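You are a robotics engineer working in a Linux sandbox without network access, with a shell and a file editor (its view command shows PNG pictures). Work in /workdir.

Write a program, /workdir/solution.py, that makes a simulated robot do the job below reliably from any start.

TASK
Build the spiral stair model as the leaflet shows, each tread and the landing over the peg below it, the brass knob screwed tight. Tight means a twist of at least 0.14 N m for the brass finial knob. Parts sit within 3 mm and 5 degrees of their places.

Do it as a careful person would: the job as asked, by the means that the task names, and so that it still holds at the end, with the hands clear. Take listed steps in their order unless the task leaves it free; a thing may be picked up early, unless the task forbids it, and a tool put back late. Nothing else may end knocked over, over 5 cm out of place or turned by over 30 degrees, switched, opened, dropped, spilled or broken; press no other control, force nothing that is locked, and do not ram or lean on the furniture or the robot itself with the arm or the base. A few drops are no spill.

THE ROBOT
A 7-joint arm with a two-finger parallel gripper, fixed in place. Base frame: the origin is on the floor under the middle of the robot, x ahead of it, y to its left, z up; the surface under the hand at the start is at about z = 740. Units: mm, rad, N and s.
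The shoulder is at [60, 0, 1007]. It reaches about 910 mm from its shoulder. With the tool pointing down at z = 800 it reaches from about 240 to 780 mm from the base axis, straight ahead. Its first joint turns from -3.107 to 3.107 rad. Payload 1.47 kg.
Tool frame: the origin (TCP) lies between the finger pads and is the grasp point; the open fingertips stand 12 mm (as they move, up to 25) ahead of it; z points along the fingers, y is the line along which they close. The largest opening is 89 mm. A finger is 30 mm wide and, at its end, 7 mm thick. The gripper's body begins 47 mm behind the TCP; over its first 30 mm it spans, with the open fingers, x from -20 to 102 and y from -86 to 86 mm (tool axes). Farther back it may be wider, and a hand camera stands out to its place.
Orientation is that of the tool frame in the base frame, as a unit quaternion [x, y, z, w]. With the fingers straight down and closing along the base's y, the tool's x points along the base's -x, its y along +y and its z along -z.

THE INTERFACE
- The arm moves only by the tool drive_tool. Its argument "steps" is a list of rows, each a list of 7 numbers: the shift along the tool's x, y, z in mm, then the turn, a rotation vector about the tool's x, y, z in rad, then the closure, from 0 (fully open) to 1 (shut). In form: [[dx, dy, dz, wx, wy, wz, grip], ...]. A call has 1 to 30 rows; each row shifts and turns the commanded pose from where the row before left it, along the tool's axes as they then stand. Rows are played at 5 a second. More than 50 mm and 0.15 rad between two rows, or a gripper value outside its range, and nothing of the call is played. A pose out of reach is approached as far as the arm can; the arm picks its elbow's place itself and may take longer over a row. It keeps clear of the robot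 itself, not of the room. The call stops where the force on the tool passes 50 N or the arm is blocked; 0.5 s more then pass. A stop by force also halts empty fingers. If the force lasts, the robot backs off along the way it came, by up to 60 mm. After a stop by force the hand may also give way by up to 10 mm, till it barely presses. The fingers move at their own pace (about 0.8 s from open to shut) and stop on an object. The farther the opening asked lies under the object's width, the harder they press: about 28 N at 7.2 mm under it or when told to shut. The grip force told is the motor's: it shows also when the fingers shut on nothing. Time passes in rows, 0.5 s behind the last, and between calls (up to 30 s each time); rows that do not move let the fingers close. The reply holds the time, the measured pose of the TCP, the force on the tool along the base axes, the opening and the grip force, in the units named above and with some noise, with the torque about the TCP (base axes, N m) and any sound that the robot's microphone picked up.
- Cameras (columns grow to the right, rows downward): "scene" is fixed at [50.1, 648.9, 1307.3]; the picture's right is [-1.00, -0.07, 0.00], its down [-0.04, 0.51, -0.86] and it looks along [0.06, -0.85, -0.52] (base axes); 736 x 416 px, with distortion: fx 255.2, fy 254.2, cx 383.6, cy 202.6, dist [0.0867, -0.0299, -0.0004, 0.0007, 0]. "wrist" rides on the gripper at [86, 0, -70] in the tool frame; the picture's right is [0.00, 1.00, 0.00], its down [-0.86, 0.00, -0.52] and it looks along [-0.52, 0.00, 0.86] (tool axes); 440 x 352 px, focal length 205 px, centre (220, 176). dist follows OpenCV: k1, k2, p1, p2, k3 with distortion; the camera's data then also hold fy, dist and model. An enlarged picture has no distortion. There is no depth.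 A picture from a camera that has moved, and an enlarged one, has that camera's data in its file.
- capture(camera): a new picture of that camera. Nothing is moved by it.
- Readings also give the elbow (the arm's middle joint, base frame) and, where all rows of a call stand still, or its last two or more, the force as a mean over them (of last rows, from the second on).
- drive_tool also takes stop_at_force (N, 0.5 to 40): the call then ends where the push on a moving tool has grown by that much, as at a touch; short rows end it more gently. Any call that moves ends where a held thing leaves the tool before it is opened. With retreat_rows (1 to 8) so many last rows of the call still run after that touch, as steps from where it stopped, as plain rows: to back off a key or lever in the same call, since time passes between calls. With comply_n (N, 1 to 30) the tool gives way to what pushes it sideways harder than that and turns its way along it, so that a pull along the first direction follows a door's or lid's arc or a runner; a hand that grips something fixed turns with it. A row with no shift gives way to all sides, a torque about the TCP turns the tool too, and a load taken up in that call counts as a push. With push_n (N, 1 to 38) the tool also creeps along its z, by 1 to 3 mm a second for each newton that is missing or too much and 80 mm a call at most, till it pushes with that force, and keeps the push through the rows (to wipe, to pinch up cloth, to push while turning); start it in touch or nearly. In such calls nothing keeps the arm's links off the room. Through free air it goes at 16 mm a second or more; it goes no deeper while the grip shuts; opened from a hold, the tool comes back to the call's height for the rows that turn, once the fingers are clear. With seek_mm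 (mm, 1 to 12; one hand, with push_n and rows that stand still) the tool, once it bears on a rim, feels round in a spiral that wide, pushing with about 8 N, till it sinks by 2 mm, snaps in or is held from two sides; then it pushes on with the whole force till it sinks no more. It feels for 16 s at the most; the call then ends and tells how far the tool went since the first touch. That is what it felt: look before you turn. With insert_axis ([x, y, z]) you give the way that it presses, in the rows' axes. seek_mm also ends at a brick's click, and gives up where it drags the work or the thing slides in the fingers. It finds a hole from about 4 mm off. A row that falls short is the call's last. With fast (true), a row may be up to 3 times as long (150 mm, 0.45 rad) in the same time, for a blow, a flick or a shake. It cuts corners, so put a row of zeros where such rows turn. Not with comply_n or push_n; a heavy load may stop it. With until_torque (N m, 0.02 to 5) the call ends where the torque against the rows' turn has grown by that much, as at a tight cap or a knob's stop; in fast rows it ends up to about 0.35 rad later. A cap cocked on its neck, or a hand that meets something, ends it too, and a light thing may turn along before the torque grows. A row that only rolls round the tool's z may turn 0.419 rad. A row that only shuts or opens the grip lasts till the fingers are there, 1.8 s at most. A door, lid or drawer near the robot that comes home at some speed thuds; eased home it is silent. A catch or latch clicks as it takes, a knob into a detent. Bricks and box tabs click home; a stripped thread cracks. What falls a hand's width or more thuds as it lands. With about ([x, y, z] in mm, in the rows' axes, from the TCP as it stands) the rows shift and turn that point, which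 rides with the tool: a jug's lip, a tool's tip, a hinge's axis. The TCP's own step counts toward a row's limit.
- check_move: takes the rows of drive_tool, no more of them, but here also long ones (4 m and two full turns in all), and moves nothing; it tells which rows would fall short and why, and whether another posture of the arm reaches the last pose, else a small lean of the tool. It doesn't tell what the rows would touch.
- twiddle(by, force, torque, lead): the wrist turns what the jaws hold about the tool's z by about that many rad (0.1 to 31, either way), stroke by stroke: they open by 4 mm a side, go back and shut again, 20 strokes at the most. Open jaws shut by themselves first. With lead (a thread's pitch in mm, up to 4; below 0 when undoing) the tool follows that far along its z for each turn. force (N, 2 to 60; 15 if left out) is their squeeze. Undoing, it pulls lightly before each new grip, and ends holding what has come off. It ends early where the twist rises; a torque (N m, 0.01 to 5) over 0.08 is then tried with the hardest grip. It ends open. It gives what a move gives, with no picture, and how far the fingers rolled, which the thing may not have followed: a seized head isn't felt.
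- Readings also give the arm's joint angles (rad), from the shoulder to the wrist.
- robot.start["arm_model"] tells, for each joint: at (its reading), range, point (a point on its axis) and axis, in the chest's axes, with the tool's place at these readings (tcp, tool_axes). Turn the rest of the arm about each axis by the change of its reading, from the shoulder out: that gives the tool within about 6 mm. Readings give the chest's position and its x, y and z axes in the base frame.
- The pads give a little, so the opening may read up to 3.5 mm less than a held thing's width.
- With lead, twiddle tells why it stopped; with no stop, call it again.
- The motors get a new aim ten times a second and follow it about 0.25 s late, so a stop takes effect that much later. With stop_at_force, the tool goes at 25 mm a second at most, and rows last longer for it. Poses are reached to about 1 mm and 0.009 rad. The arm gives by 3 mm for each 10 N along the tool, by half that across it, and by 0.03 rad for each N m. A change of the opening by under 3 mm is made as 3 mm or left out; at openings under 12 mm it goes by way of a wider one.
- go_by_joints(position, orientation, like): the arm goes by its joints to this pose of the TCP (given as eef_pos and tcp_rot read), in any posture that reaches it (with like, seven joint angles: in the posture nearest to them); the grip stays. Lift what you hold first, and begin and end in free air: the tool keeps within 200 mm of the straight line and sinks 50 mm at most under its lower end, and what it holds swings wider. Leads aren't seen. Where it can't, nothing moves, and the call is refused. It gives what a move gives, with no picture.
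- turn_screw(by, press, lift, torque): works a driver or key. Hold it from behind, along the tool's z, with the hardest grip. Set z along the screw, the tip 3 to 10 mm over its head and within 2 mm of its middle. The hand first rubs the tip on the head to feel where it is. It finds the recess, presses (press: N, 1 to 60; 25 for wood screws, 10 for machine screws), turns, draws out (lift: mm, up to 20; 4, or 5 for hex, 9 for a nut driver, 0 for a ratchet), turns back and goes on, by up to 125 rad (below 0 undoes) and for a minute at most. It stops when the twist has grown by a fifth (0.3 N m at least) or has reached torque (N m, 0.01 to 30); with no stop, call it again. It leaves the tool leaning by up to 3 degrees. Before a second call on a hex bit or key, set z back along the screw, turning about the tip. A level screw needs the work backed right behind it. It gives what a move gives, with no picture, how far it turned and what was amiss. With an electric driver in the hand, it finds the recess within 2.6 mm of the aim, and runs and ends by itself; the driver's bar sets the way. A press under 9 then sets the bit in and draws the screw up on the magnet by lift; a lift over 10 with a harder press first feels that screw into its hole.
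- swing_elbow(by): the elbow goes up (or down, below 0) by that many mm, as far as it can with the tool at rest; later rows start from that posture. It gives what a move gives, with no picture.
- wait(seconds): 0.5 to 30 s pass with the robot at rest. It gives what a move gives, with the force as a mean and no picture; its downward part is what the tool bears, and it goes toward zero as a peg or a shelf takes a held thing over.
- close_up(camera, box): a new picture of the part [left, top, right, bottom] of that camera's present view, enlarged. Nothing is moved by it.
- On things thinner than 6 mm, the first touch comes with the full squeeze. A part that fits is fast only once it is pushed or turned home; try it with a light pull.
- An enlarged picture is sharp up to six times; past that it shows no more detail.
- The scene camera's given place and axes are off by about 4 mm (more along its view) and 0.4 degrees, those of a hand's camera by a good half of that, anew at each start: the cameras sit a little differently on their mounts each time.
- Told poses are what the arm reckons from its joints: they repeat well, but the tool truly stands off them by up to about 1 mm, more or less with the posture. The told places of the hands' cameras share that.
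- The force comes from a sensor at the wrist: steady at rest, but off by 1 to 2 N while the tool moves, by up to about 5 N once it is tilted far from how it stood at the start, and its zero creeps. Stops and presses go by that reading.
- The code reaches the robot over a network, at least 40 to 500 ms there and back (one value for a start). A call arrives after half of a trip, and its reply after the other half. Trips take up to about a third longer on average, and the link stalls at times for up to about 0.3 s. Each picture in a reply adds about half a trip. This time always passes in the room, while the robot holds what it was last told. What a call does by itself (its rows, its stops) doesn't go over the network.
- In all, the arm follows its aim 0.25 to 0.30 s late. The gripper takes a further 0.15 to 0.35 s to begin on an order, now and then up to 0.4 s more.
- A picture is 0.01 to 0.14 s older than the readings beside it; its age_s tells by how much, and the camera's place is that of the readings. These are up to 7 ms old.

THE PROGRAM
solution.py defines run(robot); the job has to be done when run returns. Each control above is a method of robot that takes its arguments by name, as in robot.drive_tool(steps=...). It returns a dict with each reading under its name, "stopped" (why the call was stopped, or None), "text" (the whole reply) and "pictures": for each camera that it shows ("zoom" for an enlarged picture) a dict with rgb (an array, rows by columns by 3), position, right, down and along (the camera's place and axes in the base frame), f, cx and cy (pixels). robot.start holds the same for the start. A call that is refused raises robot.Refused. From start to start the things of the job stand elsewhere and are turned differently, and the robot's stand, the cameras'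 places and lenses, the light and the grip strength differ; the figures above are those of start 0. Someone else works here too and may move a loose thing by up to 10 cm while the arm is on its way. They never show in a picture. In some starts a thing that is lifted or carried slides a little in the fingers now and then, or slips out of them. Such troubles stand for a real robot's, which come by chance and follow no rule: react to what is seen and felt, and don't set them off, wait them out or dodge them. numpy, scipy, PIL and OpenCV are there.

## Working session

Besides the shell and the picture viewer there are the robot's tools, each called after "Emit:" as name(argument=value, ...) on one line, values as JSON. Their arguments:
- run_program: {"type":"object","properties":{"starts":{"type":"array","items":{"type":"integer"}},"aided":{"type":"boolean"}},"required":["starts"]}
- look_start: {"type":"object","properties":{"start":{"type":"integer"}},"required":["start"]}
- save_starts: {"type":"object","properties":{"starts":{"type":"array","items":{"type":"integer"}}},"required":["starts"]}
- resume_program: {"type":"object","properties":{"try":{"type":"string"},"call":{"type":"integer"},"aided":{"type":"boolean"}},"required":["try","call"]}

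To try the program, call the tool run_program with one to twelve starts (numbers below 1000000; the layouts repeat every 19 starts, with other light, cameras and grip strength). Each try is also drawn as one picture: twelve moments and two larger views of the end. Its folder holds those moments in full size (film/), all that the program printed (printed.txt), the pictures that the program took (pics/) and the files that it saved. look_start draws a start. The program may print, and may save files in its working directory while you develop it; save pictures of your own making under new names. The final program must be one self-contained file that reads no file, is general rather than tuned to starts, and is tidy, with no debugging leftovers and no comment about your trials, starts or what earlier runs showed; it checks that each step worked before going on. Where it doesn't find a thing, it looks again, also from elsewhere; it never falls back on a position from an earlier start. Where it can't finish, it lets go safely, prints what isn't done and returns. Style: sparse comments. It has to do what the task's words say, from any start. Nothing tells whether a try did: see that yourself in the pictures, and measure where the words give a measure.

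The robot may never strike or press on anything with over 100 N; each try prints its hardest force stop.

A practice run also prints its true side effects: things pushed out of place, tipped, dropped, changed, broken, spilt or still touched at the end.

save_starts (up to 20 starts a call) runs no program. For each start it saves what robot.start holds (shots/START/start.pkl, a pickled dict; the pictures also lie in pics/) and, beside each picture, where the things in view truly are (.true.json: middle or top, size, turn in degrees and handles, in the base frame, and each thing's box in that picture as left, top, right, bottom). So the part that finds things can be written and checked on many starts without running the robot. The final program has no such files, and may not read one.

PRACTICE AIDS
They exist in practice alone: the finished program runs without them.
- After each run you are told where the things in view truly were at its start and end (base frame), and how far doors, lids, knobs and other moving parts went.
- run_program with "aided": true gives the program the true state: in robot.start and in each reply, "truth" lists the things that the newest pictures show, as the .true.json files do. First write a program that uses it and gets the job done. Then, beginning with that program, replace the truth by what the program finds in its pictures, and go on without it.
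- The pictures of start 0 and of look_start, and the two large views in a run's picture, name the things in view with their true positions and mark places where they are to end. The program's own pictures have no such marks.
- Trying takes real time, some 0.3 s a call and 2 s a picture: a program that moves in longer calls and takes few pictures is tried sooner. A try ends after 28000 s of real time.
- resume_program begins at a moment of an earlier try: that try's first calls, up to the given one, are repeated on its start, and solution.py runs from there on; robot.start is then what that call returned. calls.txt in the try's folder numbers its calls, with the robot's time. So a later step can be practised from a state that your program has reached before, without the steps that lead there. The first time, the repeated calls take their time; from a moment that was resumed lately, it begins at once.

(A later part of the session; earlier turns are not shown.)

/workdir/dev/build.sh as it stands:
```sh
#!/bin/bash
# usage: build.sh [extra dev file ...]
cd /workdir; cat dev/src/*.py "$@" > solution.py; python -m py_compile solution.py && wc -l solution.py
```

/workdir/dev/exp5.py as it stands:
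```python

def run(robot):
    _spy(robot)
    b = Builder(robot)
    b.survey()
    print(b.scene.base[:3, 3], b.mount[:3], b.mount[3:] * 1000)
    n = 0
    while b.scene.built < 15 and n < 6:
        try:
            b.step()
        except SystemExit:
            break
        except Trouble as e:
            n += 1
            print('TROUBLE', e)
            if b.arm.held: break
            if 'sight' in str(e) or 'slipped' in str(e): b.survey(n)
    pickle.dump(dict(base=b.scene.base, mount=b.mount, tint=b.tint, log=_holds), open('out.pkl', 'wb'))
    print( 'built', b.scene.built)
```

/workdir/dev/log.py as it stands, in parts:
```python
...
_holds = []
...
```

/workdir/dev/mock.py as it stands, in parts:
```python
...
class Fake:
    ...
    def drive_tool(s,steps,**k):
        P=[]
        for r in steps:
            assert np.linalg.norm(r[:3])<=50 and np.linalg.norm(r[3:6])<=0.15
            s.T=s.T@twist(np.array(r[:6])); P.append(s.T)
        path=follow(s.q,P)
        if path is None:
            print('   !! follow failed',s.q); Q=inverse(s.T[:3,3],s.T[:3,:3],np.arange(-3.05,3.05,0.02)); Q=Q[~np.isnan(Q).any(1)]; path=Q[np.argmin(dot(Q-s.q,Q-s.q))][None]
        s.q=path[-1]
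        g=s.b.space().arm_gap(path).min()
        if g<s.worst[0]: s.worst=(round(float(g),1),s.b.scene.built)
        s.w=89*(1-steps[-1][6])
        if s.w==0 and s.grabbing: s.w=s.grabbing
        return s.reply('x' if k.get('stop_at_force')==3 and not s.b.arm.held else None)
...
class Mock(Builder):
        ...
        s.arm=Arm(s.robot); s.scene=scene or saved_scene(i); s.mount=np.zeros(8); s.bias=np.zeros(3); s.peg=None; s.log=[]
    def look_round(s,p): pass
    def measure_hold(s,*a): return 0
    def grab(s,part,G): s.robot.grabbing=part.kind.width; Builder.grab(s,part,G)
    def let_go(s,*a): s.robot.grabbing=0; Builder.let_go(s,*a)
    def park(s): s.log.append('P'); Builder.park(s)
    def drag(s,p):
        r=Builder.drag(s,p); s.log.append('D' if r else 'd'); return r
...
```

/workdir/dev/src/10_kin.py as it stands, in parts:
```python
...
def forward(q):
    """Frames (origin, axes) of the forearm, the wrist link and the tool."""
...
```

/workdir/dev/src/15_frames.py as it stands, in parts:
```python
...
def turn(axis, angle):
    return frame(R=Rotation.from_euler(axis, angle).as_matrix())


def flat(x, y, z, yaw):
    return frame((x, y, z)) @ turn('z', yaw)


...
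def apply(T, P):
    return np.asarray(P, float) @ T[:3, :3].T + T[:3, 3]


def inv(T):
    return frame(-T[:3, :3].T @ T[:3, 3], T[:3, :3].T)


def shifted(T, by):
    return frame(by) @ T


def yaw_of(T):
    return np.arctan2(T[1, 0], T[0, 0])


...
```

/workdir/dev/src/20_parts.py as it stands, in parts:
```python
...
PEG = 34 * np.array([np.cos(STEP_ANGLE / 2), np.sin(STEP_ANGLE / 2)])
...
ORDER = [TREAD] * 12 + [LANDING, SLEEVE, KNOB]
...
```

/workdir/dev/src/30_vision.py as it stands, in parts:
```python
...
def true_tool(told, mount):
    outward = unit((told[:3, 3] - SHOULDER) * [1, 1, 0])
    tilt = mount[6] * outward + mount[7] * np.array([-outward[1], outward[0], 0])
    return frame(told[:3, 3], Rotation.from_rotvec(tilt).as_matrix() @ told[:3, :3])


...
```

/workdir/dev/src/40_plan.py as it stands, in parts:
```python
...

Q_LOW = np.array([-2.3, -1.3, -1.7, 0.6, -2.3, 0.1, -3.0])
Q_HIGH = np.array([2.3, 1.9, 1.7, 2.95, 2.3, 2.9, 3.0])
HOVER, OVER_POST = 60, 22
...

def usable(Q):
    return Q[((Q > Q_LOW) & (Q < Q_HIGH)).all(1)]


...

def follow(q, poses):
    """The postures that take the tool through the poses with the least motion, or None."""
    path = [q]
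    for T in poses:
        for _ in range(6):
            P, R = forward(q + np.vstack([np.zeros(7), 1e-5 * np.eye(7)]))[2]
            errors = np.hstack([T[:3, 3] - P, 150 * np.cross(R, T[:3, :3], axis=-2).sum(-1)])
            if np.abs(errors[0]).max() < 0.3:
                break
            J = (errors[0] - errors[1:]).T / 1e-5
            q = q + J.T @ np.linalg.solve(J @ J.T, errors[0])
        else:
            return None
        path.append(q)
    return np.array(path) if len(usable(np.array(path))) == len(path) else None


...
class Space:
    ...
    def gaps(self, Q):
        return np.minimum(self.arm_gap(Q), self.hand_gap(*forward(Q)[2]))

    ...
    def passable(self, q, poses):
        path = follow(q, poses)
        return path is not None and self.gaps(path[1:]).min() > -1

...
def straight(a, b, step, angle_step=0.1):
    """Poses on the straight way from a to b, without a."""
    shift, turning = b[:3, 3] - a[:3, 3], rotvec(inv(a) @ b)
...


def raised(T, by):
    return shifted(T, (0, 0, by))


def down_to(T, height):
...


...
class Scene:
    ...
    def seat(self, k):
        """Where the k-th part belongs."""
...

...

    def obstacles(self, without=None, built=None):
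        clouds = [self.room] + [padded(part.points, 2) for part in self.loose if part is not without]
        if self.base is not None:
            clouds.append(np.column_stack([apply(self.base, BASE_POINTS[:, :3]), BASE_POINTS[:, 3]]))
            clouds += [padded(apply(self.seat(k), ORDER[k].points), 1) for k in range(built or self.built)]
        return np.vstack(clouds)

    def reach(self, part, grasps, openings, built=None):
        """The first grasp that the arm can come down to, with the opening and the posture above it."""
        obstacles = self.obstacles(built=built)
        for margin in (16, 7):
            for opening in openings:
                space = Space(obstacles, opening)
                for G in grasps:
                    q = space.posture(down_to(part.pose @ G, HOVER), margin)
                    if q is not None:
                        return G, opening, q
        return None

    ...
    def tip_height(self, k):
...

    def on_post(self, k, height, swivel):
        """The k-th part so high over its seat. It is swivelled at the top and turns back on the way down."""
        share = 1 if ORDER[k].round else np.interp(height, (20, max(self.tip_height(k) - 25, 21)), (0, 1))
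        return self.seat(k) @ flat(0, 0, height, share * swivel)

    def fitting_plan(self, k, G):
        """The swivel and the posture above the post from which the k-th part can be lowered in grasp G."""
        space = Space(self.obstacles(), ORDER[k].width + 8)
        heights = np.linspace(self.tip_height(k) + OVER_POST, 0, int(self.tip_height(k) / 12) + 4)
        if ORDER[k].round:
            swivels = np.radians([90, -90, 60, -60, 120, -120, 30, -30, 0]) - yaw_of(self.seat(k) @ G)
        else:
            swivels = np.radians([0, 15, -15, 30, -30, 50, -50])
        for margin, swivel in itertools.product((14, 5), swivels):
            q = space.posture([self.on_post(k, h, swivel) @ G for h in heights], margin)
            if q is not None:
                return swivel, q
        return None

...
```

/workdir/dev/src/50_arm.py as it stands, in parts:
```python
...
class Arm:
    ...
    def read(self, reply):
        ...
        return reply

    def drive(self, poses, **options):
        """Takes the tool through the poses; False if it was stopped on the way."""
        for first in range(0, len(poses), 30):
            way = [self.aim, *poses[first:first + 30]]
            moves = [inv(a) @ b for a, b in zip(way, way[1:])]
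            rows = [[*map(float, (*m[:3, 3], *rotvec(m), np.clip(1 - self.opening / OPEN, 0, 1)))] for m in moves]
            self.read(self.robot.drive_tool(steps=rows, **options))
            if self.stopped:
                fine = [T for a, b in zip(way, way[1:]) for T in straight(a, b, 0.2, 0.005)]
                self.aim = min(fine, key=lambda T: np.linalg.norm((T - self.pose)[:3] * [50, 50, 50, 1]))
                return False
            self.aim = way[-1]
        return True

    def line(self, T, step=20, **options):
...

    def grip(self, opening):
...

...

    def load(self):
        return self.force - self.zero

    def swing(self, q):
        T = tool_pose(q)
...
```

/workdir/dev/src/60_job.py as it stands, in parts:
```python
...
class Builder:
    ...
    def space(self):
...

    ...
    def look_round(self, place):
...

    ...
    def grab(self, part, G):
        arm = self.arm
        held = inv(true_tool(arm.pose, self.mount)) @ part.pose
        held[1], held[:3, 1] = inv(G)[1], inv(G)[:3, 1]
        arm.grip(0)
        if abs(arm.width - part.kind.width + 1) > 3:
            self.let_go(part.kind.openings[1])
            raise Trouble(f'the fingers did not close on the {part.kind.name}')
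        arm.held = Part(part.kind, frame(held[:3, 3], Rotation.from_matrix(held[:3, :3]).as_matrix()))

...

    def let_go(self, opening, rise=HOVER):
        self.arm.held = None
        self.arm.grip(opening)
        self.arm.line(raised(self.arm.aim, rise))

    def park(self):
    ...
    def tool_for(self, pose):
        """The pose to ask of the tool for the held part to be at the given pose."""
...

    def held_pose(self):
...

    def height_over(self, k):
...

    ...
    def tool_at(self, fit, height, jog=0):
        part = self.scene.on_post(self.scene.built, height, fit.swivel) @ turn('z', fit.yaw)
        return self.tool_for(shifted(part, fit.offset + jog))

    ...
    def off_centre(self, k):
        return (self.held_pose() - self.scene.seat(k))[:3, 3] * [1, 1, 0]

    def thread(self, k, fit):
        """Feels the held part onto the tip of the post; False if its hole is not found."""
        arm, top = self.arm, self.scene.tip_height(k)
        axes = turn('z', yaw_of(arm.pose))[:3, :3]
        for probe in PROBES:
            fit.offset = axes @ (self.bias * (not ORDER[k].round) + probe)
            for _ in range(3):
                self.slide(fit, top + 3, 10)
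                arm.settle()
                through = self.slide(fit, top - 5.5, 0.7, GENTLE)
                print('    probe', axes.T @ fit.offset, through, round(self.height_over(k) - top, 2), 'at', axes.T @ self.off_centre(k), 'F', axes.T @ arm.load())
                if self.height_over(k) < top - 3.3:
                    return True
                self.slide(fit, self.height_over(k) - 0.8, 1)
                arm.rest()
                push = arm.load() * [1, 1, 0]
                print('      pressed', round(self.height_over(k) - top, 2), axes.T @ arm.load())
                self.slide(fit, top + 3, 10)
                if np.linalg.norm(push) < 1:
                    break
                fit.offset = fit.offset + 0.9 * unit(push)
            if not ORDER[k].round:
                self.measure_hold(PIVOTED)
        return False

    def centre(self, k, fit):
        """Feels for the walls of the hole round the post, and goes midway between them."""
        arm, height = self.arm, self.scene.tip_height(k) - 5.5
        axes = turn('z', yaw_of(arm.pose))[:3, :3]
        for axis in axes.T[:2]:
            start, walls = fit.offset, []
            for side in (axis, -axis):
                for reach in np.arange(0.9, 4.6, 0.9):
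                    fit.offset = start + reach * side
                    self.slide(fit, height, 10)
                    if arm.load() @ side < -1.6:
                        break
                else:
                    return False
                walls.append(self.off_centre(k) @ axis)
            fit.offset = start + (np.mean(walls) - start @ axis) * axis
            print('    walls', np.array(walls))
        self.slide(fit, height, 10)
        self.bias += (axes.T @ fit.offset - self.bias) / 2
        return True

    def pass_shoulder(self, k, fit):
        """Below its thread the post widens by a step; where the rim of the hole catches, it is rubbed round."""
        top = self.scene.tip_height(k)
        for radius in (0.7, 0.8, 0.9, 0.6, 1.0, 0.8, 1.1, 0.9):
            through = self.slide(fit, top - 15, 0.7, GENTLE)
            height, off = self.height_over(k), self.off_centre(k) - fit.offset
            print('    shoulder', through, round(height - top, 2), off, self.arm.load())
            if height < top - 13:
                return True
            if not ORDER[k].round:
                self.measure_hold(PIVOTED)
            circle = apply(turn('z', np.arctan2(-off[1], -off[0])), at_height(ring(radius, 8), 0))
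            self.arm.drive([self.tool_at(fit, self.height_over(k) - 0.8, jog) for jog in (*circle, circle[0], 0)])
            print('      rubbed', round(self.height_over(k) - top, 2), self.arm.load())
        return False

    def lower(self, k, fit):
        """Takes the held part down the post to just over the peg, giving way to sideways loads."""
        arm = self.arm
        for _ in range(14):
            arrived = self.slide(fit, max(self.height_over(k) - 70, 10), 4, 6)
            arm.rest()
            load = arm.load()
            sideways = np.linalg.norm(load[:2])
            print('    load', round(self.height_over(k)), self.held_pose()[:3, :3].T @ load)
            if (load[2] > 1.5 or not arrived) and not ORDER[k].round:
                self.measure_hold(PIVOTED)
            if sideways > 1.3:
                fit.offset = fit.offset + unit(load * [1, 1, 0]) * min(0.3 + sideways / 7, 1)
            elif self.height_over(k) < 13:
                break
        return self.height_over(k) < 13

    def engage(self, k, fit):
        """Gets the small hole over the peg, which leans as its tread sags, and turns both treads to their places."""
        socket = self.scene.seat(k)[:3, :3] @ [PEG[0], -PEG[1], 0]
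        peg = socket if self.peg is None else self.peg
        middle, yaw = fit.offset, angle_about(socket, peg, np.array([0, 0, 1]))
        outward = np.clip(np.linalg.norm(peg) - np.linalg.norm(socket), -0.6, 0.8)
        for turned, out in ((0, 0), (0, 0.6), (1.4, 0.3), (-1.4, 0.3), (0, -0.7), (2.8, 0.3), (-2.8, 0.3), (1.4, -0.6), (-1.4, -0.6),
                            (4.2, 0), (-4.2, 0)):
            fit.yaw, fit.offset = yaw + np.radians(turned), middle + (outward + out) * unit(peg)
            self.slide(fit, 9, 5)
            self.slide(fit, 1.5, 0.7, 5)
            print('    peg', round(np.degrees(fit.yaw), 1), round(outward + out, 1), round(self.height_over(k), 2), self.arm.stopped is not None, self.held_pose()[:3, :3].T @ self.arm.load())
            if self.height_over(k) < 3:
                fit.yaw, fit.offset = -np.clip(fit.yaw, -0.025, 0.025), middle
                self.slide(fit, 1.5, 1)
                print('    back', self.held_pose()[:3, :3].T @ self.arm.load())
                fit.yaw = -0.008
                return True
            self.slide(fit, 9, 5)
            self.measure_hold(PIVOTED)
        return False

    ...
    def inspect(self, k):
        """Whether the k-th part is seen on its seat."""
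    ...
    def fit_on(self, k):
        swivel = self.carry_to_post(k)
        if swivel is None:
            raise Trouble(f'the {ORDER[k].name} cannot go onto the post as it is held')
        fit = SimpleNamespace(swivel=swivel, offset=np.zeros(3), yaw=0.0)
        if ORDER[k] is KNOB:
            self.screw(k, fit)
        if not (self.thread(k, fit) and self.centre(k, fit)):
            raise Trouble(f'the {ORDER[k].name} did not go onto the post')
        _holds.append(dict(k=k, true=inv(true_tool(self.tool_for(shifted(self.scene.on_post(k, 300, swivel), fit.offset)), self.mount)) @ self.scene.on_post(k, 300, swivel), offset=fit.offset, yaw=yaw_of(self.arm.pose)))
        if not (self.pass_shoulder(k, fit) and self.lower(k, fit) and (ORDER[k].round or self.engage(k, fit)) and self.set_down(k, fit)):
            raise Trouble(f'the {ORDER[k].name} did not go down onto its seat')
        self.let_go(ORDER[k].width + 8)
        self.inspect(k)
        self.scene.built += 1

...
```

```bash
cd /workdir; python - <<'E'
p='dev/src/40_plan.py'; s=open(p).read()
s=s.replace("""Q_LOW = np.array([-2.3, -1.3, -1.7, 0.6, -2.3, 0.1, -3.0])
Q_HIGH = np.array([2.3, 1.9, 1.7, 2.95, 2.3, 2.9, 3.0])""","""Q_LOW = np.array([-2.3, -1.3, -1.7, 0.6, -2.3, 0.1, -2.96])
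Q_HIGH = np.array([2.3, 1.9, 1.7, 2.95, 2.3, 2.9, 2.96])""")
s=s.replace("""def usable(Q):
    return Q[((Q > Q_LOW) & (Q < Q_HIGH)).all(1)]""","""def usable(Q, slack=0.0):
    return Q[((Q > Q_LOW - slack) & (Q < Q_HIGH + slack)).all(1)]""")
s=s.replace("def follow(q, poses):","def follow(q, poses, slack=0.0):").replace("len(usable(np.array(path))) == len(path)","len(usable(np.array(path), slack)) == len(path)")
s=s.replace("        path = follow(q, poses)\n        return path is not None and self.gaps(path[1:])","        path = follow(q, poses, 0.08)\n        return path is not None and self.gaps(path[1:])")
s=s.replace("np.interp(height, (20, max(self.tip_height(k) - 25, 21)), (0, 1))","np.interp(height, (14, self.tip_height(k) - 18), (0, 1))")
s=s.replace("heights = np.linspace(self.tip_height(k) + OVER_POST, 0, int(self.tip_height(k) / 12) + 4)","heights = np.linspace(self.tip_height(k) + OVER_POST, 0, 22)")
s=s.replace("""            swivels = np.radians([90, -90, 60, -60, 120, -120, 30, -30, 0]) - yaw_of(self.seat(k) @ G)
""","""            swivels = np.radians([90, -90, 60, -60, 120, -120, 30, -30, 0]) - yaw_of(self.seat(k))
""")
open(p,'w').write(s)

p='dev/src/50_arm.py'; s=open(p).read()
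s=s.replace("""        for first in range(0, len(poses), 30):""","""        poses = [T for a, b in zip([self.aim, *poses], poses) for T in straight(a, b, 45, 0.12)]
        for first in range(0, len(poses), 30):""")
open(p,'w').write(s)

p='dev/src/60_job.py'; s=open(p).read()
s=s.replace("""        held = inv(true_tool(arm.pose, self.mount)) @ part.pose
        held[1], held[:3, 1] = inv(G)[1], inv(G)[:3, 1]
""","""        facing = turn('z', yaw_of(G) * part.kind.round)
        held, centred = inv(true_tool(arm.pose, self.mount)) @ part.pose @ facing, inv(G) @ facing
        held[1], held[:3, 1] = centred[1], centred[:3, 1]
""")
s=s.replace("""        part = self.scene.on_post(self.scene.built, height, fit.swivel) @ turn('z', fit.yaw)
        return self.tool_for(shifted(part, fit.offset + jog))""","""        return self.tool_for(self.scene.on_post(self.scene.built, height, fit.swivel) @ flat(*(fit.offset + jog), fit.yaw))""")
s=s.replace("""        return (self.held_pose() - self.scene.seat(k))[:3, 3] * [1, 1, 0]
""","""        return -apply(inv(self.held_pose()), self.scene.seat(k)[:3, 3] + [0, 0, self.height_over(k)]) * [1, 1, 0]

    def load(self):
        \"\"\"The force on the held part, along its axes.\"\"\"
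        return (self.arm.force - self.arm.zero) @ self.held_pose()[:3, :3]
""")
s=s.replace("        axes = turn('z', yaw_of(arm.pose))[:3, :3]\n","")
s=s.replace("fit.offset = axes @ (self.bias * (not ORDER[k].round) + probe)","fit.offset = self.bias * (not ORDER[k].round) + probe")
s=s.replace("axes.T @ ","").replace("for axis in axes.T[:2]:","for axis in np.eye(3)[:2]:")
s=s.replace("self.held_pose()[:3, :3].T @ ","").replace("self.arm.load()","self.load()").replace("arm.load()","self.load()")
s=s.replace("socket = self.scene.seat(k)[:3, :3] @ [PEG[0], -PEG[1], 0]\n        peg = socket if self.peg is None else self.peg","socket = np.array([PEG[0], -PEG[1], 0])\n        peg = socket if self.peg is None else self.peg @ self.scene.seat(k)[:3, :3]")
open(p,'w').write(s)
p='dev/src/50_arm.py'; s=open(p).read()
s=s.replace("""    def load(self):
        return self.force - self.zero

""",""); open(p,'w').write(s)
p='dev/mock.py'; s=open(p).read()
s=s.replace("path=follow(s.q,P)","path=follow(s.q,P,0.09)").replace("print('   !! follow failed',s.q)","print('   !! follow failed',s.b.scene.built,s.q)"); open(p,'w').write(s)
p='dev/src/60_job.py'; s=open(p).read()
import re
s=re.sub(r"        _holds.append.*\n","",s); open(p,'w').write(s)
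E
cat > dev/mockall.sh <<'E'
cd /workdir; export OMP_NUM_THREADS=1 OPENBLAS_NUM_THREADS=1; (python dev/mock.py 0 1 2 3 4 5 6 7 8 > /tmp/a.txt 2>&1 &  python dev/mock.py 9 10 11 12 13 14 15 16 17 18 > /tmp/b.txt 2>&1; wait); cat /tmp/a.txt /tmp/b.txt | cut -c1-200
E
bash dev/mockall.sh
```

```text
   !! follow failed 6 [-1.02  0.17  1.14  2.28 -0.28  0.67 -2.83]
   !! follow failed 7 [-0.81 -0.04  0.91  2.21  0.02  0.82 -3.05]
0 P P P 0 1 2 3 4 5 6 7 8 9 10 11 12 13 14 worst (13.0, 13) 13s
   !! follow failed 6 [ 1.04  0.17 -1.16  2.28  0.28  0.67  2.83]
1 P P P P 0 1 2 3 4 5 6 7 8 9 10 11 12 13 14 worst (14.4, 0) 12s
2 P 0 1 2 3 4 5 6 7 8 9 10 11 12 13 14 worst (5.1, 0) 9s
3 D P P P 0 1 2 3 4 5 6 7 8 9 P 10 11 12 13 14 worst (14.3, 0) 17s
4 D P P P 0 1 2 3 4 5 6 7 8 9 10 11 P 12 13 14 worst (14.3, 0) 20s
5 P D P 0 1 2 3 4 5 P 6 7 8 9 10 11 12 13 14 worst (14.3, 0) 12s
   !! follow failed 6 [ 1.02  0.17 -1.14  2.28  0.27  0.66  2.83]
6 D D P P 0 1 2 3 4 5 6 7 8 9 10 11 12 13 14 worst (8.2, 1) 15s
7 P P P P 0 1 2 3 4 5 6 7 8 9 10 11 12 Trouble('there is no free way for the arm') worst (22.2, 0) 16s
   !! follow failed 6 [ 1.03  0.17 -1.15  2.28  0.28  0.67  2.83]
8 D P D P 0 1 2 3 4 5 6 7 P 8 9 10 11 12 13 14 worst (14.5, 0) 17s
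9 D D P 0 1 2 3 4 5 6 7 8 9 10 11 12 13 14 worst (8.6, 0) 17s
10 P D D P 0 1 2 3 4 5 P 6 7 8 9 10 P 11 12 13 14 worst (14.3, 0) 14s
   !! follow failed 6 [-1.05  0.18  1.17  2.28 -0.29  0.67 -2.82]
   !! follow failed 7 [-0.7  -0.04  0.8   2.21  0.02  0.82 -3.05]
11 P P P 0 1 2 3 4 5 6 7 8 9 10 11 12 13 14 worst (14.3, 0) 14s
12 P P P P 0 1 2 3 4 5 6 7 8 9 10 11 12 13 14 worst (14.3, 0) 11s
   !! follow failed 6 [ 1.02  0.17 -1.14  2.28  0.27  0.67  2.83]
13 P P D P 0 1 2 3 4 5 6 7 8 9 10 11 12 13 14 worst (14.3, 0) 11s
   !! follow failed 12 [ 0.12  0.79 -0.01  0.89  0.19  1.67  0.74]
Traceback (most recent call last):
  File "/workdir/dev/mock.py", line 49, in <module>
    for i in map(int,sys.argv[1:]): trial(i)
                                    ~~~~~^^^
  File "/workdir/dev/mock.py", line 45, in trial
    m.step()
    ~~~~~~^^
  File "/workdir/dev/src/60_job.py", line 423, in step
    self.fit_on(k)
    ~~~~~~~~~~~^^^
  File "/workdir/dev/mock.py", line 39, in fit_on
    s.slide(fit,0,6); s.let_go(ORDER[k].width+8); s.scene.built+=1; s.log.append(str(k))
                      ~~~~~~~~^^^^^^^^^^^^^^^^^^
  File "/workdir/dev/mock.py", line 31, in let_go
    def let_go(s,*a): s.robot.grabbing=0; Builder.let_go(s,*a)
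                                          ~~~~~~~~~~~~~~^^^^^^
  File "/workdir/dev/src/60_job.py", line 179, in let_go
    self.arm.line(raised(self.arm.aim, rise))
    ~~~~~~~~~~~~~^^^^^^^^^^^^^^^^^^^^^^^^^^^^
  File "/workdir/dev/src/50_arm.py", line 34, in line
    return self.drive(straight(self.aim, T, step), **options)
           ~~~~~~~~~~^^^^^^^^^^^^^^^^^^^^^^^^^^^^^^^^^^^^^^^^
  File "/workdir/dev/src/50_arm.py", line 25, in drive
    self.read(self.robot.drive_tool(steps=rows, **options))
              ~~~~~~~~~~~~~~~~~~~~~^^^^^^^^^^^^^^^^^^^^^^^
  File "/workdir/dev/mock.py", line 15, in drive_tool
    print('   !! follow failed',s.b.scene.built,s.q); Q=inverse(s.T[:3,3],s.T[:3,:3],np.arange(-3.05,3.05,0.02)); Q=Q[~np.isnan(Q).any(1)]; path=Q[np.argmin(dot(Q-s.q,Q-s.q))][None]
                                                                                                                                                   ~~~~~~~~~^^^^^^^^^^^^^^^^^^
ValueError: attempt to get argmin of an empty sequence
```

```bash
cd /workdir; python - <<'E'
p='dev/src/40_plan.py'; s=open(p).read()
s=s.replace("np.interp(height, (14, self.tip_height(k) - 18), (0, 1))","np.interp(height, (20, self.tip_height(k) - 18), (0, 1))")
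s=s.replace("-2.96]","-2.99]").replace("2.96]","2.99]")
open(p,'w').write(s)
p='dev/src/60_job.py'; s=open(p).read()
s=s.replace("""    def let_go(self, opening, rise=HOVER):
        self.arm.held = None
        self.arm.grip(opening)
        self.arm.line(raised(self.arm.aim, rise))
""","""    def let_go(self, opening, way=None):
        self.arm.held = None
        self.arm.grip(opening)
        self.arm.drive(way or down_to(self.arm.aim, HOVER)[-2::-1])
""")
s=s.replace("        self.let_go(ORDER[k].width + 8)\n        self.inspect(k)","        self.let_go(ORDER[k].width + 8, [self.tool_at(fit, h) for h in range(10, 61, 10)])\n        self.inspect(k)")
open(p,'w').write(s)
p='dev/mock.py'; s=open(p).read()
s=s.replace("s.let_go(ORDER[k].width+8);","s.let_go(ORDER[k].width+8,[s.tool_at(fit, h) for h in range(10, 61, 10)]);")
s=s.replace("    def look_round(s,p): pass\n","""    def look_round(s,p): pass
    def go(s,q):
        try: Builder.go(s,q)
        except Trouble:
            sp=s.space(); E=np.array([s.arm.q,q]); print('   route',E,forward(E)[2][0],sp.gaps(E),s.arm.held and s.arm.held.kind.name); raise
""")
open(p,'w').write(s)
E
bash dev/mockall.sh
```

```text
0 P P P 0 1 2 3 4 5 6 7 8 9 10 11 12 13 14 worst (13.0, 13) 15s
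1 P P P P 0 1 2 3 4 5 6 7 8 9 10 11 12 13 14 worst (14.7, 0) 13s
2 P 0 1 2 3 4 5 6 7 8 9 10 11 12 13 14 worst (5.0, 0) 11s
3 D P P P 0 1 2 3 4 5 6 7 8 9 P 10 11 12 13 14 worst (14.2, 0) 22s
4 D P P P 0 1 2 3 4 5 6 7 8 9 10 11 P 12 13 14 worst (14.1, 0) 20s
5 P D P 0 1 2 3 4 5 P 6 7 8 9 10 11 12 13 14 worst (14.2, 0) 11s
6 D D P P 0 1 2 3 4 5 6 7 8 9 10 11 12 13 14 worst (7.9, 1) 14s
   route [[-0.08  0.64 -0.01  0.96  0.08  1.65  0.55]
 [ 0.63  0.71 -0.58  1.54  0.44  1.02  1.69]] [[ 668.54  -31.68 1021.26]
 [ 663.91  112.93  833.19]] [30.    3.48] None
7 P P P P 0 1 2 3 4 5 6 7 8 9 10 11 12 Trouble('there is no free way for the arm') worst (14.2, 0) 21s
8 D P D P 0 1 2 3 4 5 6 7 P 8 9 10 11 12 13 14 worst (13.1, 0) 20s
9 D D P 0 1 2 3 4 5 6 7 8 9 10 11 12 13 14 worst (8.3, 0) 22s
10 P D D P 0 1 2 3 4 5 P 6 7 8 9 10 P 11 12 13 14 worst (14.2, 0) 17s
11 P P P 0 1 2 3 4 5 6 7 8 9 10 11 12 13 14 worst (14.2, 0) 12s
12 P P P P 0 1 2 3 4 5 6 7 8 9 10 11 12 13 14 worst (14.2, 0) 14s
13 P P D P 0 1 2 3 4 5 6 7 8 9 10 11 12 13 14 worst (14.5, 0) 11s
14 P P D P P 0 1 2 3 4 5 6 7 8 9 10 11 12 13 14 worst (13.2, 12) 18s
15 P P P P 0 1 2 3 4 5 6 7 8 9 10 11 12 13 14 worst (14.2, 0) 13s
16 P P P P 0 1 2 3 4 5 6 7 8 9 10 11 12 13 14 worst (14.2, 0) 17s
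17 D P P P P P 0 1 2 3 4 5 6 7 8 9 10 11 P 12 13 14 worst (0.9, 0) 28s
18 P D D 0 1 2 3 4 5 6 7 8 9 10 11 12 13 14 worst (7.5, 1) 18s
```

```bash
cd /workdir; python - <<'E'
p='dev/src/40_plan.py'; s=open(p).read()
s=s.replace('''    def obstacles(self, without=None, built=None):''','''    def obstacles(self, without=None, built=None, round_stair=1):''')
s=s.replace("ORDER[k].points), 1) for k in range(built or self.built)]","ORDER[k].points), round_stair) for k in range(built or self.built)]")
s=s.replace("obstacles = self.obstacles(built=built)\n","obstacles = self.obstacles(built=built, round_stair=9)\n")
open(p,'w').write(s)
p='dev/mock.py'; s=open(p).read()
s=s.replace("s.worst=(round(float(g),1),s.b.scene.built)","s.worst=(round(float(g),1),s.b.scene.built,len(s.b.log))")
s=s.replace("        P=[]\n","        P=[]\n        if k.get('stop_at_force')==3 and not s.b.arm.held: steps=steps[:4]\n")
open(p,'w').write(s)
E
bash dev/mockall.sh
```

```text
0 P P P 0 1 2 3 4 5 6 7 8 9 10 11 P 12 13 14 worst (14.2, 0, 3) 17s
1 P P P P 0 1 2 3 4 5 6 7 8 9 10 11 12 13 14 worst (14.7, 0, 4) 13s
2 P 0 1 P 2 3 4 5 6 7 8 9 10 11 12 13 14 worst (5.0, 0, 1) 12s
3 D P P P 0 1 2 3 4 5 6 7 8 9 P 10 11 12 13 14 worst (14.2, 0, 4) 19s
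4 D P P P 0 1 2 3 4 5 6 7 8 9 10 11 P 12 13 14 worst (14.1, 0, 4) 25s
5 P D P 0 1 2 3 P 4 5 P 6 7 8 9 10 11 12 13 14 worst (14.2, 0, 3) 14s
6 D D P P 0 1 2 3 4 5 6 7 8 9 10 11 12 13 14 worst (7.9, 1, 5) 19s
7 P P P P 0 1 2 3 4 5 6 7 8 9 10 11 12 13 14 worst (14.2, 0, 4) 15s
8 D P D P 0 1 2 3 4 5 6 P 7 8 9 10 11 12 13 14 worst (13.2, 0, 0) 19s
9 D D P 0 1 2 3 4 5 6 7 8 P 9 10 11 12 13 14 worst (10.2, 0, 1) 19s
10 P D D P 0 1 2 3 4 5 P 6 7 8 9 10 P 11 12 13 14 worst (14.2, 0, 4) 16s
11 P P P 0 1 2 3 4 5 6 7 8 9 10 11 12 13 14 worst (14.2, 0, 3) 15s
12 P P P P 0 1 2 3 4 5 6 7 8 9 10 11 12 13 14 worst (14.2, 0, 4) 16s
13 P P D P 0 1 2 3 4 5 6 7 8 9 10 11 12 13 14 worst (14.5, 0, 4) 16s
14 P P P D P P 0 1 2 3 4 5 6 7 8 9 P 10 11 12 13 14 worst (16.7, 0, 1) 22s
15 P P P P 0 1 2 3 4 5 6 7 8 9 10 11 12 13 14 worst (14.2, 0, 4) 16s
16 P P P P 0 1 2 3 4 5 6 7 8 9 10 11 12 13 14 worst (14.2, 0, 4) 19s
17 D P P P P P 0 1 2 3 4 5 6 7 8 9 10 11 P 12 13 14 worst (5.1, 0, 0) 25s
18 P D D 0 1 2 3 4 5 6 7 8 9 10 11 12 13 14 worst (7.5, 1, 4) 14s
```

```bash
cd /workdir; dev/build.sh dev/log.py dev/exp5.py
```

```text
1488 solution.py
```

Emit:
run_program(starts=[2,0,3])

```text
start 2: the program ran to its end; ended at 281 s after 173 calls; force stops 0; side effects: stair tread9 is still touched; picture: runs/022_start2/film.png
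truly, at the start (base frame, mm): stair tread middle [408.0, 82.0, 751.0], turned -11.0 degrees; stair tread middle [384.0, -38.0, 751.0], turned -89.0 degrees; stair tread middle [363.0, 402.0, 751.0], turned -147.0 degrees; stair tread middle [521.0, -184.0, 751.0], turned 47.0 degrees; stair tread middle [537.0, 325.0, 751.0], turned -75.0 degrees; stair tread middle [555.0, -48.0, 751.0], turned 119.0 degrees; stair tread middle [722.0, 126.0, 751.0], turned -42.0 degrees; stair tread middle [616.0, -286.0, 751.0], turned -137.0 degrees; stair tread middle [688.0, 305.0, 751.0], turned -167.0 degrees; stair tread middle [467.0, 174.0, 751.0], turned 26.0 degrees; stair tread middle [584.0, 485.0, 751.0], turned -59.0 degrees; stair tread middle [741.0, -191.0, 751.0], turned 136.0 degrees; stair landing middle [742.0, -14.0, 747.0], turned 64.0 degrees; newel sleeve middle [789.0, 198.0, 754.0], turned -88.0 degrees; brass finial knob middle [348.0, 307.0, 750.0], turned 3.0 degrees
truly, at the end (base frame, mm): stair tread middle [408.0, 82.0, 751.0], turned -11.0 degrees; stair tread middle [384.0, -38.0, 751.0], turned -89.0 degrees; stair tread middle [363.0, 402.0, 751.0], turned -147.0 degrees; stair tread middle [521.0, -184.0, 751.0], turned 47.0 degrees; stair tread middle [537.0, 325.0, 751.0], turned -75.0 degrees; stair tread middle [555.0, -48.0, 751.0], turned 119.0 degrees; stair tread middle [632.0, 169.0, 765.0], turned 35.0 degrees; stair tread middle [616.0, -286.0, 751.0], turned -137.0 degrees; stair tread middle [688.0, 305.0, 751.0], turned -167.0 degrees; stair tread middle [625.0, 177.0, 795.0], turned 55.0 degrees; stair tread middle [584.0, 485.0, 751.0], turned -59.0 degrees; stair tread middle [741.0, -191.0, 751.0], turned 136.0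 degrees; stair landing middle [742.0, -14.0, 747.0], turned 64.0 degrees; newel sleeve middle [653.0, -34.0, 754.0], turned -95.0 degrees; brass finial knob middle [348.0, 307.0, 750.0], turned 3.0 degrees; leaflet middle [955.0, 353.0, 873.0], turned -88.0 degrees
, 0, 0)
  hold change [0.   0.   0.03] rot [-0.    0.03 -0.  ] w=28.1
      rubbed -9.08 [0.45 0.02 0.3 ]
    shoulder False -8.99 [-0.71 -0.44 -0.  ] [ 0.43 -0.56  0.9 ]
    q 1.0 (0, 0, 0, 0, 0, 0)
  hold change [ 0.   -0.    0.01] rot [-0.    0.01 -0.  ] w=28.1
      rubbed -9.08 [0.16 0.32 0.1 ]
    shoulder False -8.99 [-0.68 -0.71 -0.  ] [ 0.05 -0.09  0.9 ]
    q 1.0 (0, 0, 0, 0, 0, 0)
  hold change [0.01 0.   0.01] rot [-0.    0.01 -0.  ] w=28.1
      rubbed -8.95 [0.31 0.06 0.3 ]
    shoulder False -8.97 [-0.67 -0.78 -0.  ] [ 0.19 -0.35  1.2 ]
    q 1.0 (0, 0, 0, 0, 0, 0)
  hold change [0.01 0.   0.  ] rot [-0.  0. -0.] w=28.1
      rubbed -9.26 [ 1.49 -0.19  0.1 ]
    shoulder True -13.76 [-0.58 -0.68 -0.  ] [2.45 0.14 0.8 ]
    load 135 [ 2.83 -0.11  0.5 ]
    load 66 [2.6  0.68 1.11]
    load 11 [-0.09 -0.05 -0.1 ]
    peg -0.5 0.0 3.17 False [ 0.14 -0.04  0.2 ]
    q 0.9 (0, 0, 0, 0, 0, 0)
  hold change [-0.   -0.    0.02] rot [-0.    0.02 -0.  ] w=28.1
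    peg -0.5 0.6 4.39 False [-0.19  0.12  0.1 ]
    q 0.92 (0, 0, 0, 0, 0, 0)
  hold change [-0.    0.    0.01] rot [-0.    0.01 -0.  ] w=28.1
    peg 0.9 0.3 4.17 False [-0.15  0.26  0.3 ]
    q 0.9 (0, 0, 0, 0, 0, 0)
  hold change [-0.01  0.    0.01] rot [-0.    0.01 -0.  ] w=28.1
    peg -1.9 0.3 5.12 False [-0.25  0.78  1.4 ]
    q 0.92 (0, 0, 0, 0, 0, 0)
  hold change [-0.    0.   -0.03] rot [-0.   -0.02 -0.  ] w=28.1
    peg -0.5 -0.7 5.8 False [0.12 0.19 0.  ]
    q 0.9 (0, 0, 0, 0, 0, 0)
  hold change [ 0.   -0.01  0.  ] rot [-0. -0. -0.] w=28.1
    peg 2.3 0.3 6.33 False [-0.04 -0.14  0.2 ]
    q 0.91 (0, 0, 0, 0, 0, 0)
  hold change [ 0. -0. -0.] rot [-0. -0. -0.] w=28.1
    peg -3.3 0.3 6.57 False [-0.38  0.58  1.  ]
    q 0.92 (0, 0, 0, 0, 0, 0)
  hold change [ 0.   -0.    0.01] rot [-0.    0.01 -0.  ] w=28.1
    peg 0.9 -0.6 6.99 False [-0.05  0.09  0.3 ]
    q 0.9 (0, 0, 0, 0, 0, 0)
  hold change [ 0.01  0.01 -0.01] rot [ 0.   -0.01 -0.  ] w=28.1
    peg -1.9 -0.6 7.73 False [-0.45 -0.04  0.2 ]
    q 0.92 (0, 0, 0, 0, 0, 0)
  hold change [0.   0.   0.02] rot [-0.    0.03 -0.  ] w=28.1
    peg 3.7 0.0 7.83 False [-0.18  0.13  0.2 ]
    q 0.91 (0, 0, 0, 0, 0, 0)
  hold change [ 0.01 -0.   -0.03] rot [-0.   -0.03 -0.  ] w=28.1
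    peg -4.7 0.0 9.49 False [-2.69 -0.16  0.98]
    q 0.93 (0, 0, 0, 0, 0, 0)
  hold change [-0.    0.   -0.01] rot [-0.   -0.01 -0.  ] w=28.1
  ! fit_on: Trouble('the tread did not go down onto its seat')
TROUBLE the tread did not go down onto its seat
built 1

start 0: the program ran to its end; ended at 1264 s after 772 calls; force stops 0; side effects: stair finial is still touched; picture: runs/022_start0/film.png
truly, at the start (base frame, mm): stair tread middle [539.0, 191.0, 751.0], turned 22.0 degrees; stair tread middle [518.0, -79.0, 751.0], turned 118.0 degrees; stair tread middle [711.0, 226.0, 751.0], turned -124.0 degrees; stair tread middle [454.0, -202.0, 751.0], turned 92.0 degrees; stair tread middle [449.0, 443.0, 751.0], turned -29.0 degrees; stair tread middle [471.0, 39.0, 751.0], turned 125.0 degrees; stair tread middle [470.0, 317.0, 751.0], turned 56.0 degrees; stair tread middle [738.0, -82.0, 751.0], turned 2.0 degrees; stair tread middle [580.0, 413.0, 751.0], turned -14.0 degrees; stair tread middle [715.0, -315.0, 751.0], turned -70.0 degrees; stair tread middle [580.0, 318.0, 751.0], turned 151.0 degrees; stair tread middle [627.0, -180.0, 751.0], turned 31.0 degrees; stair landing middle [547.0, -407.0, 747.0], turned 24.0 degrees; newel sleeve middle [740.0, 63.0, 754.0], turned -36.0 degrees; brass finial knob middle [687.0, 88.0, 750.0], turned 20.0 degrees
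truly, at the end (base frame, mm): stair tread middle [609.0, 83.0, 795.0], turned 83.0 degrees; stair tread middle [622.0, 78.0, 780.0], turned 59.0 degrees; stair tread middle [594.0, 81.0, 809.0], turned 108.0 degrees; stair tread middle [572.0, 48.0, 854.0], turned -177.0 degrees; stair tread middle [609.0, 17.0, 914.0], turned -82.0 degrees; stair tread middle [632.0, 69.0, 765.0], turned 35.0 degrees; stair tread middle [575.0, 35.0, 869.0], turned -153.0 degrees; stair tread middle [584.0, 24.0, 884.0], turned -129.0 degrees; stair tread middle [596.0, 18.0, 899.0], turned -105.0 degrees; stair tread middle [622.0, 21.0, 930.0], turned -59.0 degrees; stair tread middle [574.0, 62.0, 839.0], turned 157.0 degrees; stair tread middle [583.0, 74.0, 824.0], turned 133.0 degrees; stair landing middle [639.0, 41.0, 941.0], turned -35.0 degrees; newel sleeve middle [605.0, 50.0, 964.0], turned 56.0 degrees; brass finial knob middle [605.0, 50.0, 996.0], turned 112.0 degrees
369.]/-70 [4] @644 1050s
> fit_on 11 @650 1063s
    q 0.99 (0, 0, 0, 0, 0, 0)
  hold change [-1.09 -0.35 -0.07] rot [-0.21  0.36  0.19] w=28.1
    q 0.94 (0, 0, 0, 0, 0, 0)
  hold change [-0.15  0.07  0.  ] rot [ 0.09 -0.04 -0.03] w=28.1
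    probe [-0.14 -0.35  0.  ] True -6.18 at [ 0.04 -0.33  0.  ] F [-0.27 -0.07 -0.  ]
    walls [ 0.12 -1.28]
    walls [ 0.24 -1.29]
    shoulder True -15.68 [ 0.16 -0.01 -0.  ] [-0.14 -0.04 -0.  ]
    load 9 [-0.1  -0.17 -0.1 ]
    peg -0.6 0.5 0.88 False [-0.26  0.15  1.1 ]
    back [-0.1  -0.17  1.  ]
    seat 0.31 True [-0.02 -0.22  1.2 ]
    seen [-0.71  0.15  1.3 ] [-0.1   3.07  0.02] 0.95
> pick sleeve[740.  64.]/0 [324] @677 1105s
> park  @683 1118s
> pick landing[ 548. -407.]/24 [4] @690 1129s
> fit_on 12 @696 1143s
    q 1.0 (0, 0, 0, 0, 0, 0)
  hold change [-0.65  0.02 -0.25] rot [-0.02  0.02  0.01] w=53.8
    q 0.93 (5, 0, 0, 0, 0, 0)
  hold change [ 1.02 -0.01 -6.87] rot [ 0.08 -4.9  -0.03] w=53.8
    q 0.95 (0, 0, 0, 0, 0, 0)
  hold change [-0.12 -0.   -0.05] rot [0.01 0.02 0.02] w=53.8
    q 0.97 (0, 0, 0, 0, 0, 0)
  hold change [ 0.19 -0.    0.08] rot [-0.02  0.13 -0.  ] w=53.8
    probe [-0.36 -0.43  0.  ] True -6.29 at [-0.15 -1.14 -0.  ] F [-0.13 -0.15  0.  ]
    walls [ 0.58 -0.8 ]
    walls [ 0.41 -1.15]
    shoulder True -16.75 [-0.1  0.1  0. ] [-0.36  0.03  0.2 ]
    load 9 [-0.54  0.23  0.1 ]
    peg -0.2 0.7 0.91 False [-2.55  1.1   1.5 ]
    back [-1.81  0.79  0.99]
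    seat 0.58 True [-0.26  0.17  1.1 ]
    seen [ 2.55 -1.15  4.07] [-1.41  2.27 -1.02] 0.66
> pick sleeve[ 676. -128.]/0 [18] @726 1186s
> fit_on 13 @733 1200s
    q 0.78 (0, 0, 0, 0, 0, 0)
  hold change [0.3  0.07 0.28] rot [0.11 0.04 0.  ] w=19.5
    q 0.79 (0, 0, 0, 0, 0, 0)
  hold change [-0.    0.   -0.01] rot [-0.01 -0.01  0.  ] w=19.5
    probe [0. 0. 0.] True -5.37 at [ 0.45 -0.16  0.  ] F [ 0.1  0.1 -0.1]
    walls [ 1.06 -0.4 ]
    walls [ 1.4  -0.52]
    shoulder True -15.47 [-0.08  0.1  -0.  ] [ 0.3  0.1 -0. ]
    load 9 [ 0.1  0.1 -0. ]
    seat 0.93 True [0.1 0.2 0.9]
    seen [-0.53  0.    1.3 ] [ 0.14  2.77 -1.6 ] 0.78
> pick knob[629. 233.]/0 [18] @758 1238s
> fit_on 14 @765 1252s
    q 0.96 (0, 0, 0, 0, 0, 0)
  hold change [-1.72  0.12 -2.14] rot [ 0.09  0.09 -0.03] w=26.9
    q 0.69 (10, 0, 4, 0, -0.3, 0)
  hold change [ 0.88 -0.1   0.44] rot [ 0.11 -3.54  0.01] w=26.5
  > screw 14 namespace(swivel=np.float64(2.19989905914578), offset=array( @769 1257s
    knob touches at -2.9209750870843436 [0.2 0.7 0.3]
built 14

start 3: the program ran to its end; ended at 597 s after 385 calls; force stops 0; side effects: stair tread1 is still touched; picture: runs/022_start3/film.png
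truly, at the start (base frame, mm): stair tread middle [413.0, 273.0, 751.0], turned 8.0 degrees; stair tread middle [384.0, 63.0, 751.0], turned 73.0 degrees; stair tread middle [432.0, 389.0, 751.0], turned -107.0 degrees; stair tread middle [570.0, -62.0, 751.0], turned -120.0 degrees; stair tread middle [684.0, 336.0, 751.0], turned -134.0 degrees; stair tread middle [520.0, 194.0, 751.0], turned -115.0 degrees; stair tread middle [565.0, 568.0, 751.0], turned 47.0 degrees; stair tread middle [787.0, 54.0, 751.0], turned -112.0 degrees; stair tread middle [580.0, 441.0, 751.0], turned 115.0 degrees; stair tread middle [536.0, 80.0, 751.0], turned -62.0 degrees; stair tread middle [695.0, 225.0, 751.0], turned -67.0 degrees; stair tread middle [730.0, -265.0, 751.0], turned 174.0 degrees; stair landing middle [763.0, -64.0, 747.0], turned -118.0 degrees; newel sleeve middle [683.0, 453.0, 754.0], turned 54.0 degrees; brass finial knob middle [686.0, 98.0, 750.0], turned 80.0 degrees
truly, at the end (base frame, mm): stair tread middle [572.0, 149.0, 854.0], turned -180.0 degrees; stair tread middle [575.0, 135.0, 1019.0], turned -155.0 degrees; stair tread middle [432.0, 389.0, 751.0], turned -107.0 degrees; stair tread middle [575.0, 163.0, 839.0], turned 157.0 degrees; stair tread middle [595.0, 181.0, 809.0], turned 108.0 degrees; stair tread middle [622.0, 178.0, 780.0], turned 59.0 degrees; stair tread middle [414.0, 520.0, 751.0], turned 47.0 degrees; stair tread middle [583.0, 175.0, 824.0], turned 133.0 degrees; stair tread middle [580.0, 441.0, 751.0], turned 115.0 degrees; stair tread middle [632.0, 169.0, 765.0], turned 35.0 degrees; stair tread middle [609.0, 183.0, 794.0], turned 83.0 degrees; stair tread middle [730.0, -265.0, 751.0], turned 174.0 degrees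; stair landing middle [763.0, -64.0, 747.0], turned -118.0 degrees; newel sleeve middle [510.0, 446.0, 754.0], turned 54.0 degrees; brass finial knob middle [686.0, 98.0, 750.0], turned 80.0 degrees
[1.77 2.85 1.21]
    load 9 [2.46 0.46 0.4 ]
    load 9 [0.63 0.1  0.  ]
    peg -0.4 0.5 1.65 False [-0.6   0.53  0.8 ]
    back [-0.29  0.13  1.  ]
    seat 1.09 True [-0.17  0.55  1.3 ]
    seen [ 0.73 -1.02  2.35] [0.09 2.89 0.81] 0.92
> pick tread[571. -61.]/-120 [4] @283 446s
> fit_on 5 @290 460s
    q 0.95 (-5, 0, 0, 0, 0, 0)
  hold change [-8.31 -0.44  1.05] rot [-0.39  0.54  0.24] w=28.1
    q 0.83 (0, 0, 0, 0, 0, 0)
  hold change [ 0.12  0.58 -0.09] rot [ 1.44 -0.5  -0.17] w=28.1
    probe [ 0.79 -0.06  0.  ] True -5.02 at [ 0.94 -0.45  0.  ] F [ 0.09  0.04 -0.2 ]
    walls [ 1.38 -0.07]
    walls [ 0.63 -0.94]
    shoulder True -13.6 [-0.26 -0.56 -0.  ] [-0.09 -0.04 -0.1 ]
    load 76 [ 0.04 -0.09  0.2 ]
    load 10 [ 3.69 -0.46  1.1 ]
    load 11 [ 0.25 -0.33 -0.5 ]
    peg 0.5 0.7 2.6 False [ 0.15  0.17 -0.2 ]
    back [1.86 0.5  0.6 ]
    seat 2.08 True [ 0.57 -0.07  0.6 ]
    seen [ 0.71 -0.36  2.11] [1.14 2.68 0.21] 0.92
> pick tread[412. 275.]/8 [4] @323 508s
> fit_on 6 @330 521s
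    q 0.9 (0, 0, 0, 0, 0, 0)
  hold change [-0.47 -0.55  1.21] rot [-0.06  0.5   0.43] w=28.1
    q 0.83 (0, 0, 0, 0, 0, 0)
  hold change [1.54 0.35 0.59] rot [-0.08 -0.2  -0.28] w=28.1
    probe [ 0.72 -0.11  0.  ] False -0.39 at [0.61 0.35 0.  ] F [0.2 0.  0. ]
      pressed -0.19 [ 0.3 -0.1 -0.1]
    q 0.88 (0, 0, 0, 0, 0, 0)
  hold change [-0.01  0.01  0.01] rot [0.   0.01 0.  ] w=28.1
    probe [-0.48 -0.11  0.  ] False 1.18 at [-0.91 -0.43 -0.  ] F [0.6 0.3 1.1]
      pressed 1.18 [0.1 0.  0.8]
    q 0.87 (0, 0, 0, 0, 0, 0)
  hold change [ 0.01 -0.01  0.01] rot [-0.  0. -0.] w=28.1
    probe [ 1.92 -0.11  0.  ] True -6.82 at [ 2.04  0.22 -0.  ] F [-0.2 -0.2  0.4]
    walls [2.08 0.39]
    walls [ 0.35 -1.25]
    shoulder True -14.92 [ 0.1  -0.23 -0.  ] [-0.1  0.1  0.4]
    load 58 [-2.8 -0.6  1.4]
    load 10 [ 0.  -0.1  0.3]
    peg -0.5 0.6 2.22 False [-0.2   0.19  2.  ]
    back [0.31 0.3  2.9 ]
    seat 1.65 True [0.31 0.09 2.2 ]
    seen [0.28 0.04 2.29] [0.9  2.9  0.42] 0.93
> pick tread[384.  62.]/73 [4] @373 578s
> fit_on 7 @380 590s
    q 1.0 (0, 0, 0, 0, 0, 0)
  hold change [0.47 0.12 1.02] rot [-0.24  0.34 -0.15] w=28.1
    q 0.62 (10, 0, 4, 0, -0.3, 0)
  hold change [ 3.6  -0.29  1.44] rot [-0.14 -0.75  0.45] w=28.1
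    q 0.62 (10, 0, 4, 0, -0.3, 0)
  hold change [-0.55 -0.02 -0.22] rot [-0.08  0.16 -0.05] w=28.1
  ! fit_on: Trouble('the tread cannot go onto the post as it is held')
TROUBLE the tread cannot go onto the post as it is held
built 7
```

```bash
cd /workdir; cat > dev/show.sh <<'E'
grep -v -e '^ *$' -e '^ *q ' -e 'change \[ *-\?0\.0\?[0-9]\? \+-\?0\.0\?[0-9]\? \+-\?0\.[0-9]* *\] rot \[ *-\?0\. ' $1/printed.txt | cut -c1-140
E
bash dev/show.sh runs/022_start2 | head -40; sed -n '112,135p' runs/022_start2/calls.txt | tr '\n' ';'
```

```text
> survey  @0 0s
  > calibrate  @8 10s
[604.4  150.59 754.35] [-2.66 -1.62 -2.05] [-5.55  4.57 -0.99  2.04 -5.01]
> pick sleeve[786. 199.]/0 [324] @29 31s
> park  @35 50s
> pick tread[722. 128.]/-41 [4] @42 63s
> fit_on 0 @48 76s
  hold change [ 0.2  -0.34  0.38] rot [-0.37  0.56  0.07] w=28.1
  hold change [0.35 0.23 0.17] rot [ 0.38 -0.36 -0.04] w=28.1
    probe [0. 0. 0.] True -6.01 at [ 0.38 -0.89 -0.  ] F [-0.18  0.26  0.2 ]
    walls [ 0.99 -0.19]
    walls [-0.4  -2.07]
    shoulder True -15.88 [0.49 0.08 0.  ] [-2.5  -0.04 -0.3 ]
    load 147 [-4.55  0.23  1.38]
    load 77 [-0.02  0.14  0.3 ]
    load 9 [-0.1  0.2  0.1]
    peg 0.0 0.0 0.54 False [-0.67  0.61  1.3 ]
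    back [-0.4  0.3  1.7]
    seat 0.55 True [-0.13  0.34  0.9 ]
    seen [ 0.82 -0.37  0.53] [ 0.08  0.1  -0.42] 0.95
> pick tread[466. 174.]/26 [4] @79 127s
> fit_on 1 @86 143s
  hold change [ 0.58 -0.62  0.66] rot [-0.22  0.25  0.4 ] w=28.1
  hold change [-0.13  0.21 -0.03] rot [ 0.03  0.03 -0.18] w=28.1
    probe [ 0.2  -0.62  0.  ] True -5.91 at [ 0.16 -0.93 -0.  ] F [-0.09 -0.05 -0.1 ]
    walls [ 0.65 -1.01]
    walls [-0.3  -1.56]
    shoulder False -8.89 [-0.83 -0.84 -0.  ] [-0.1   0.17  0.3 ]
      rubbed -8.93 [0.59 0.57 0.61]
    shoulder False -9.03 [-0.84 -0.62 -0.  ] [ 0.46 -0.2   1.1 ]
      rubbed -8.95 [ 1.23 -0.34  0.2 ]
    shoulder False -8.92 [-0.64 -0.16 -0.  ] [0.66 0.26 0.3 ]
      rubbed -8.94 [ 1.   -0.35  0.1 ]
    shoulder False -8.92 [-0.68 -0.19 -0.  ] [ 0.72 -0.05  0.9 ]
      rubbed -9.08 [0.45 0.02 0.3 ]
    shoulder False -8.99 [-0.71 -0.44 -0.  ] [ 0.43 -0.56  0.9 ]
      rubbed -9.08 [0.16 0.32 0.1 ]
    shoulder False -8.99 [-0.68 -0.71 -0.  ] [ 0.05 -0.09  0.9 ]
      rubbed -8.95 [0.31 0.06 0.3 ]
    shoulder False -8.97 [-0.67 -0.78 -0.  ] [ 0.19 -0.35  1.2 ]
112 180.2 s close_up;113 183.2 s drive_tool;114 185.0 s drive_tool;115 185.2 s close_up;116 188.2 s drive_tool;117 190.2 s drive_tool;118 190.4 s close_up;119 193.4 s drive_tool;120 195.2 s drive_tool;121 195.4 s close_up;122 198.4 s drive_tool;123 200.8 s drive_tool;124 205.2 s drive_tool;125 206.4 s wait;126 210.8 s drive_tool;127 212.1 s wait;128 215.7 s drive_tool;129 216.9 s wait;130 218.1 s drive_tool;131 221.3 s drive_tool;132 222.5 s drive_tool;133 222.8 s close_up;134 223.9 s drive_tool;135 227.1 s drive_tool;
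```

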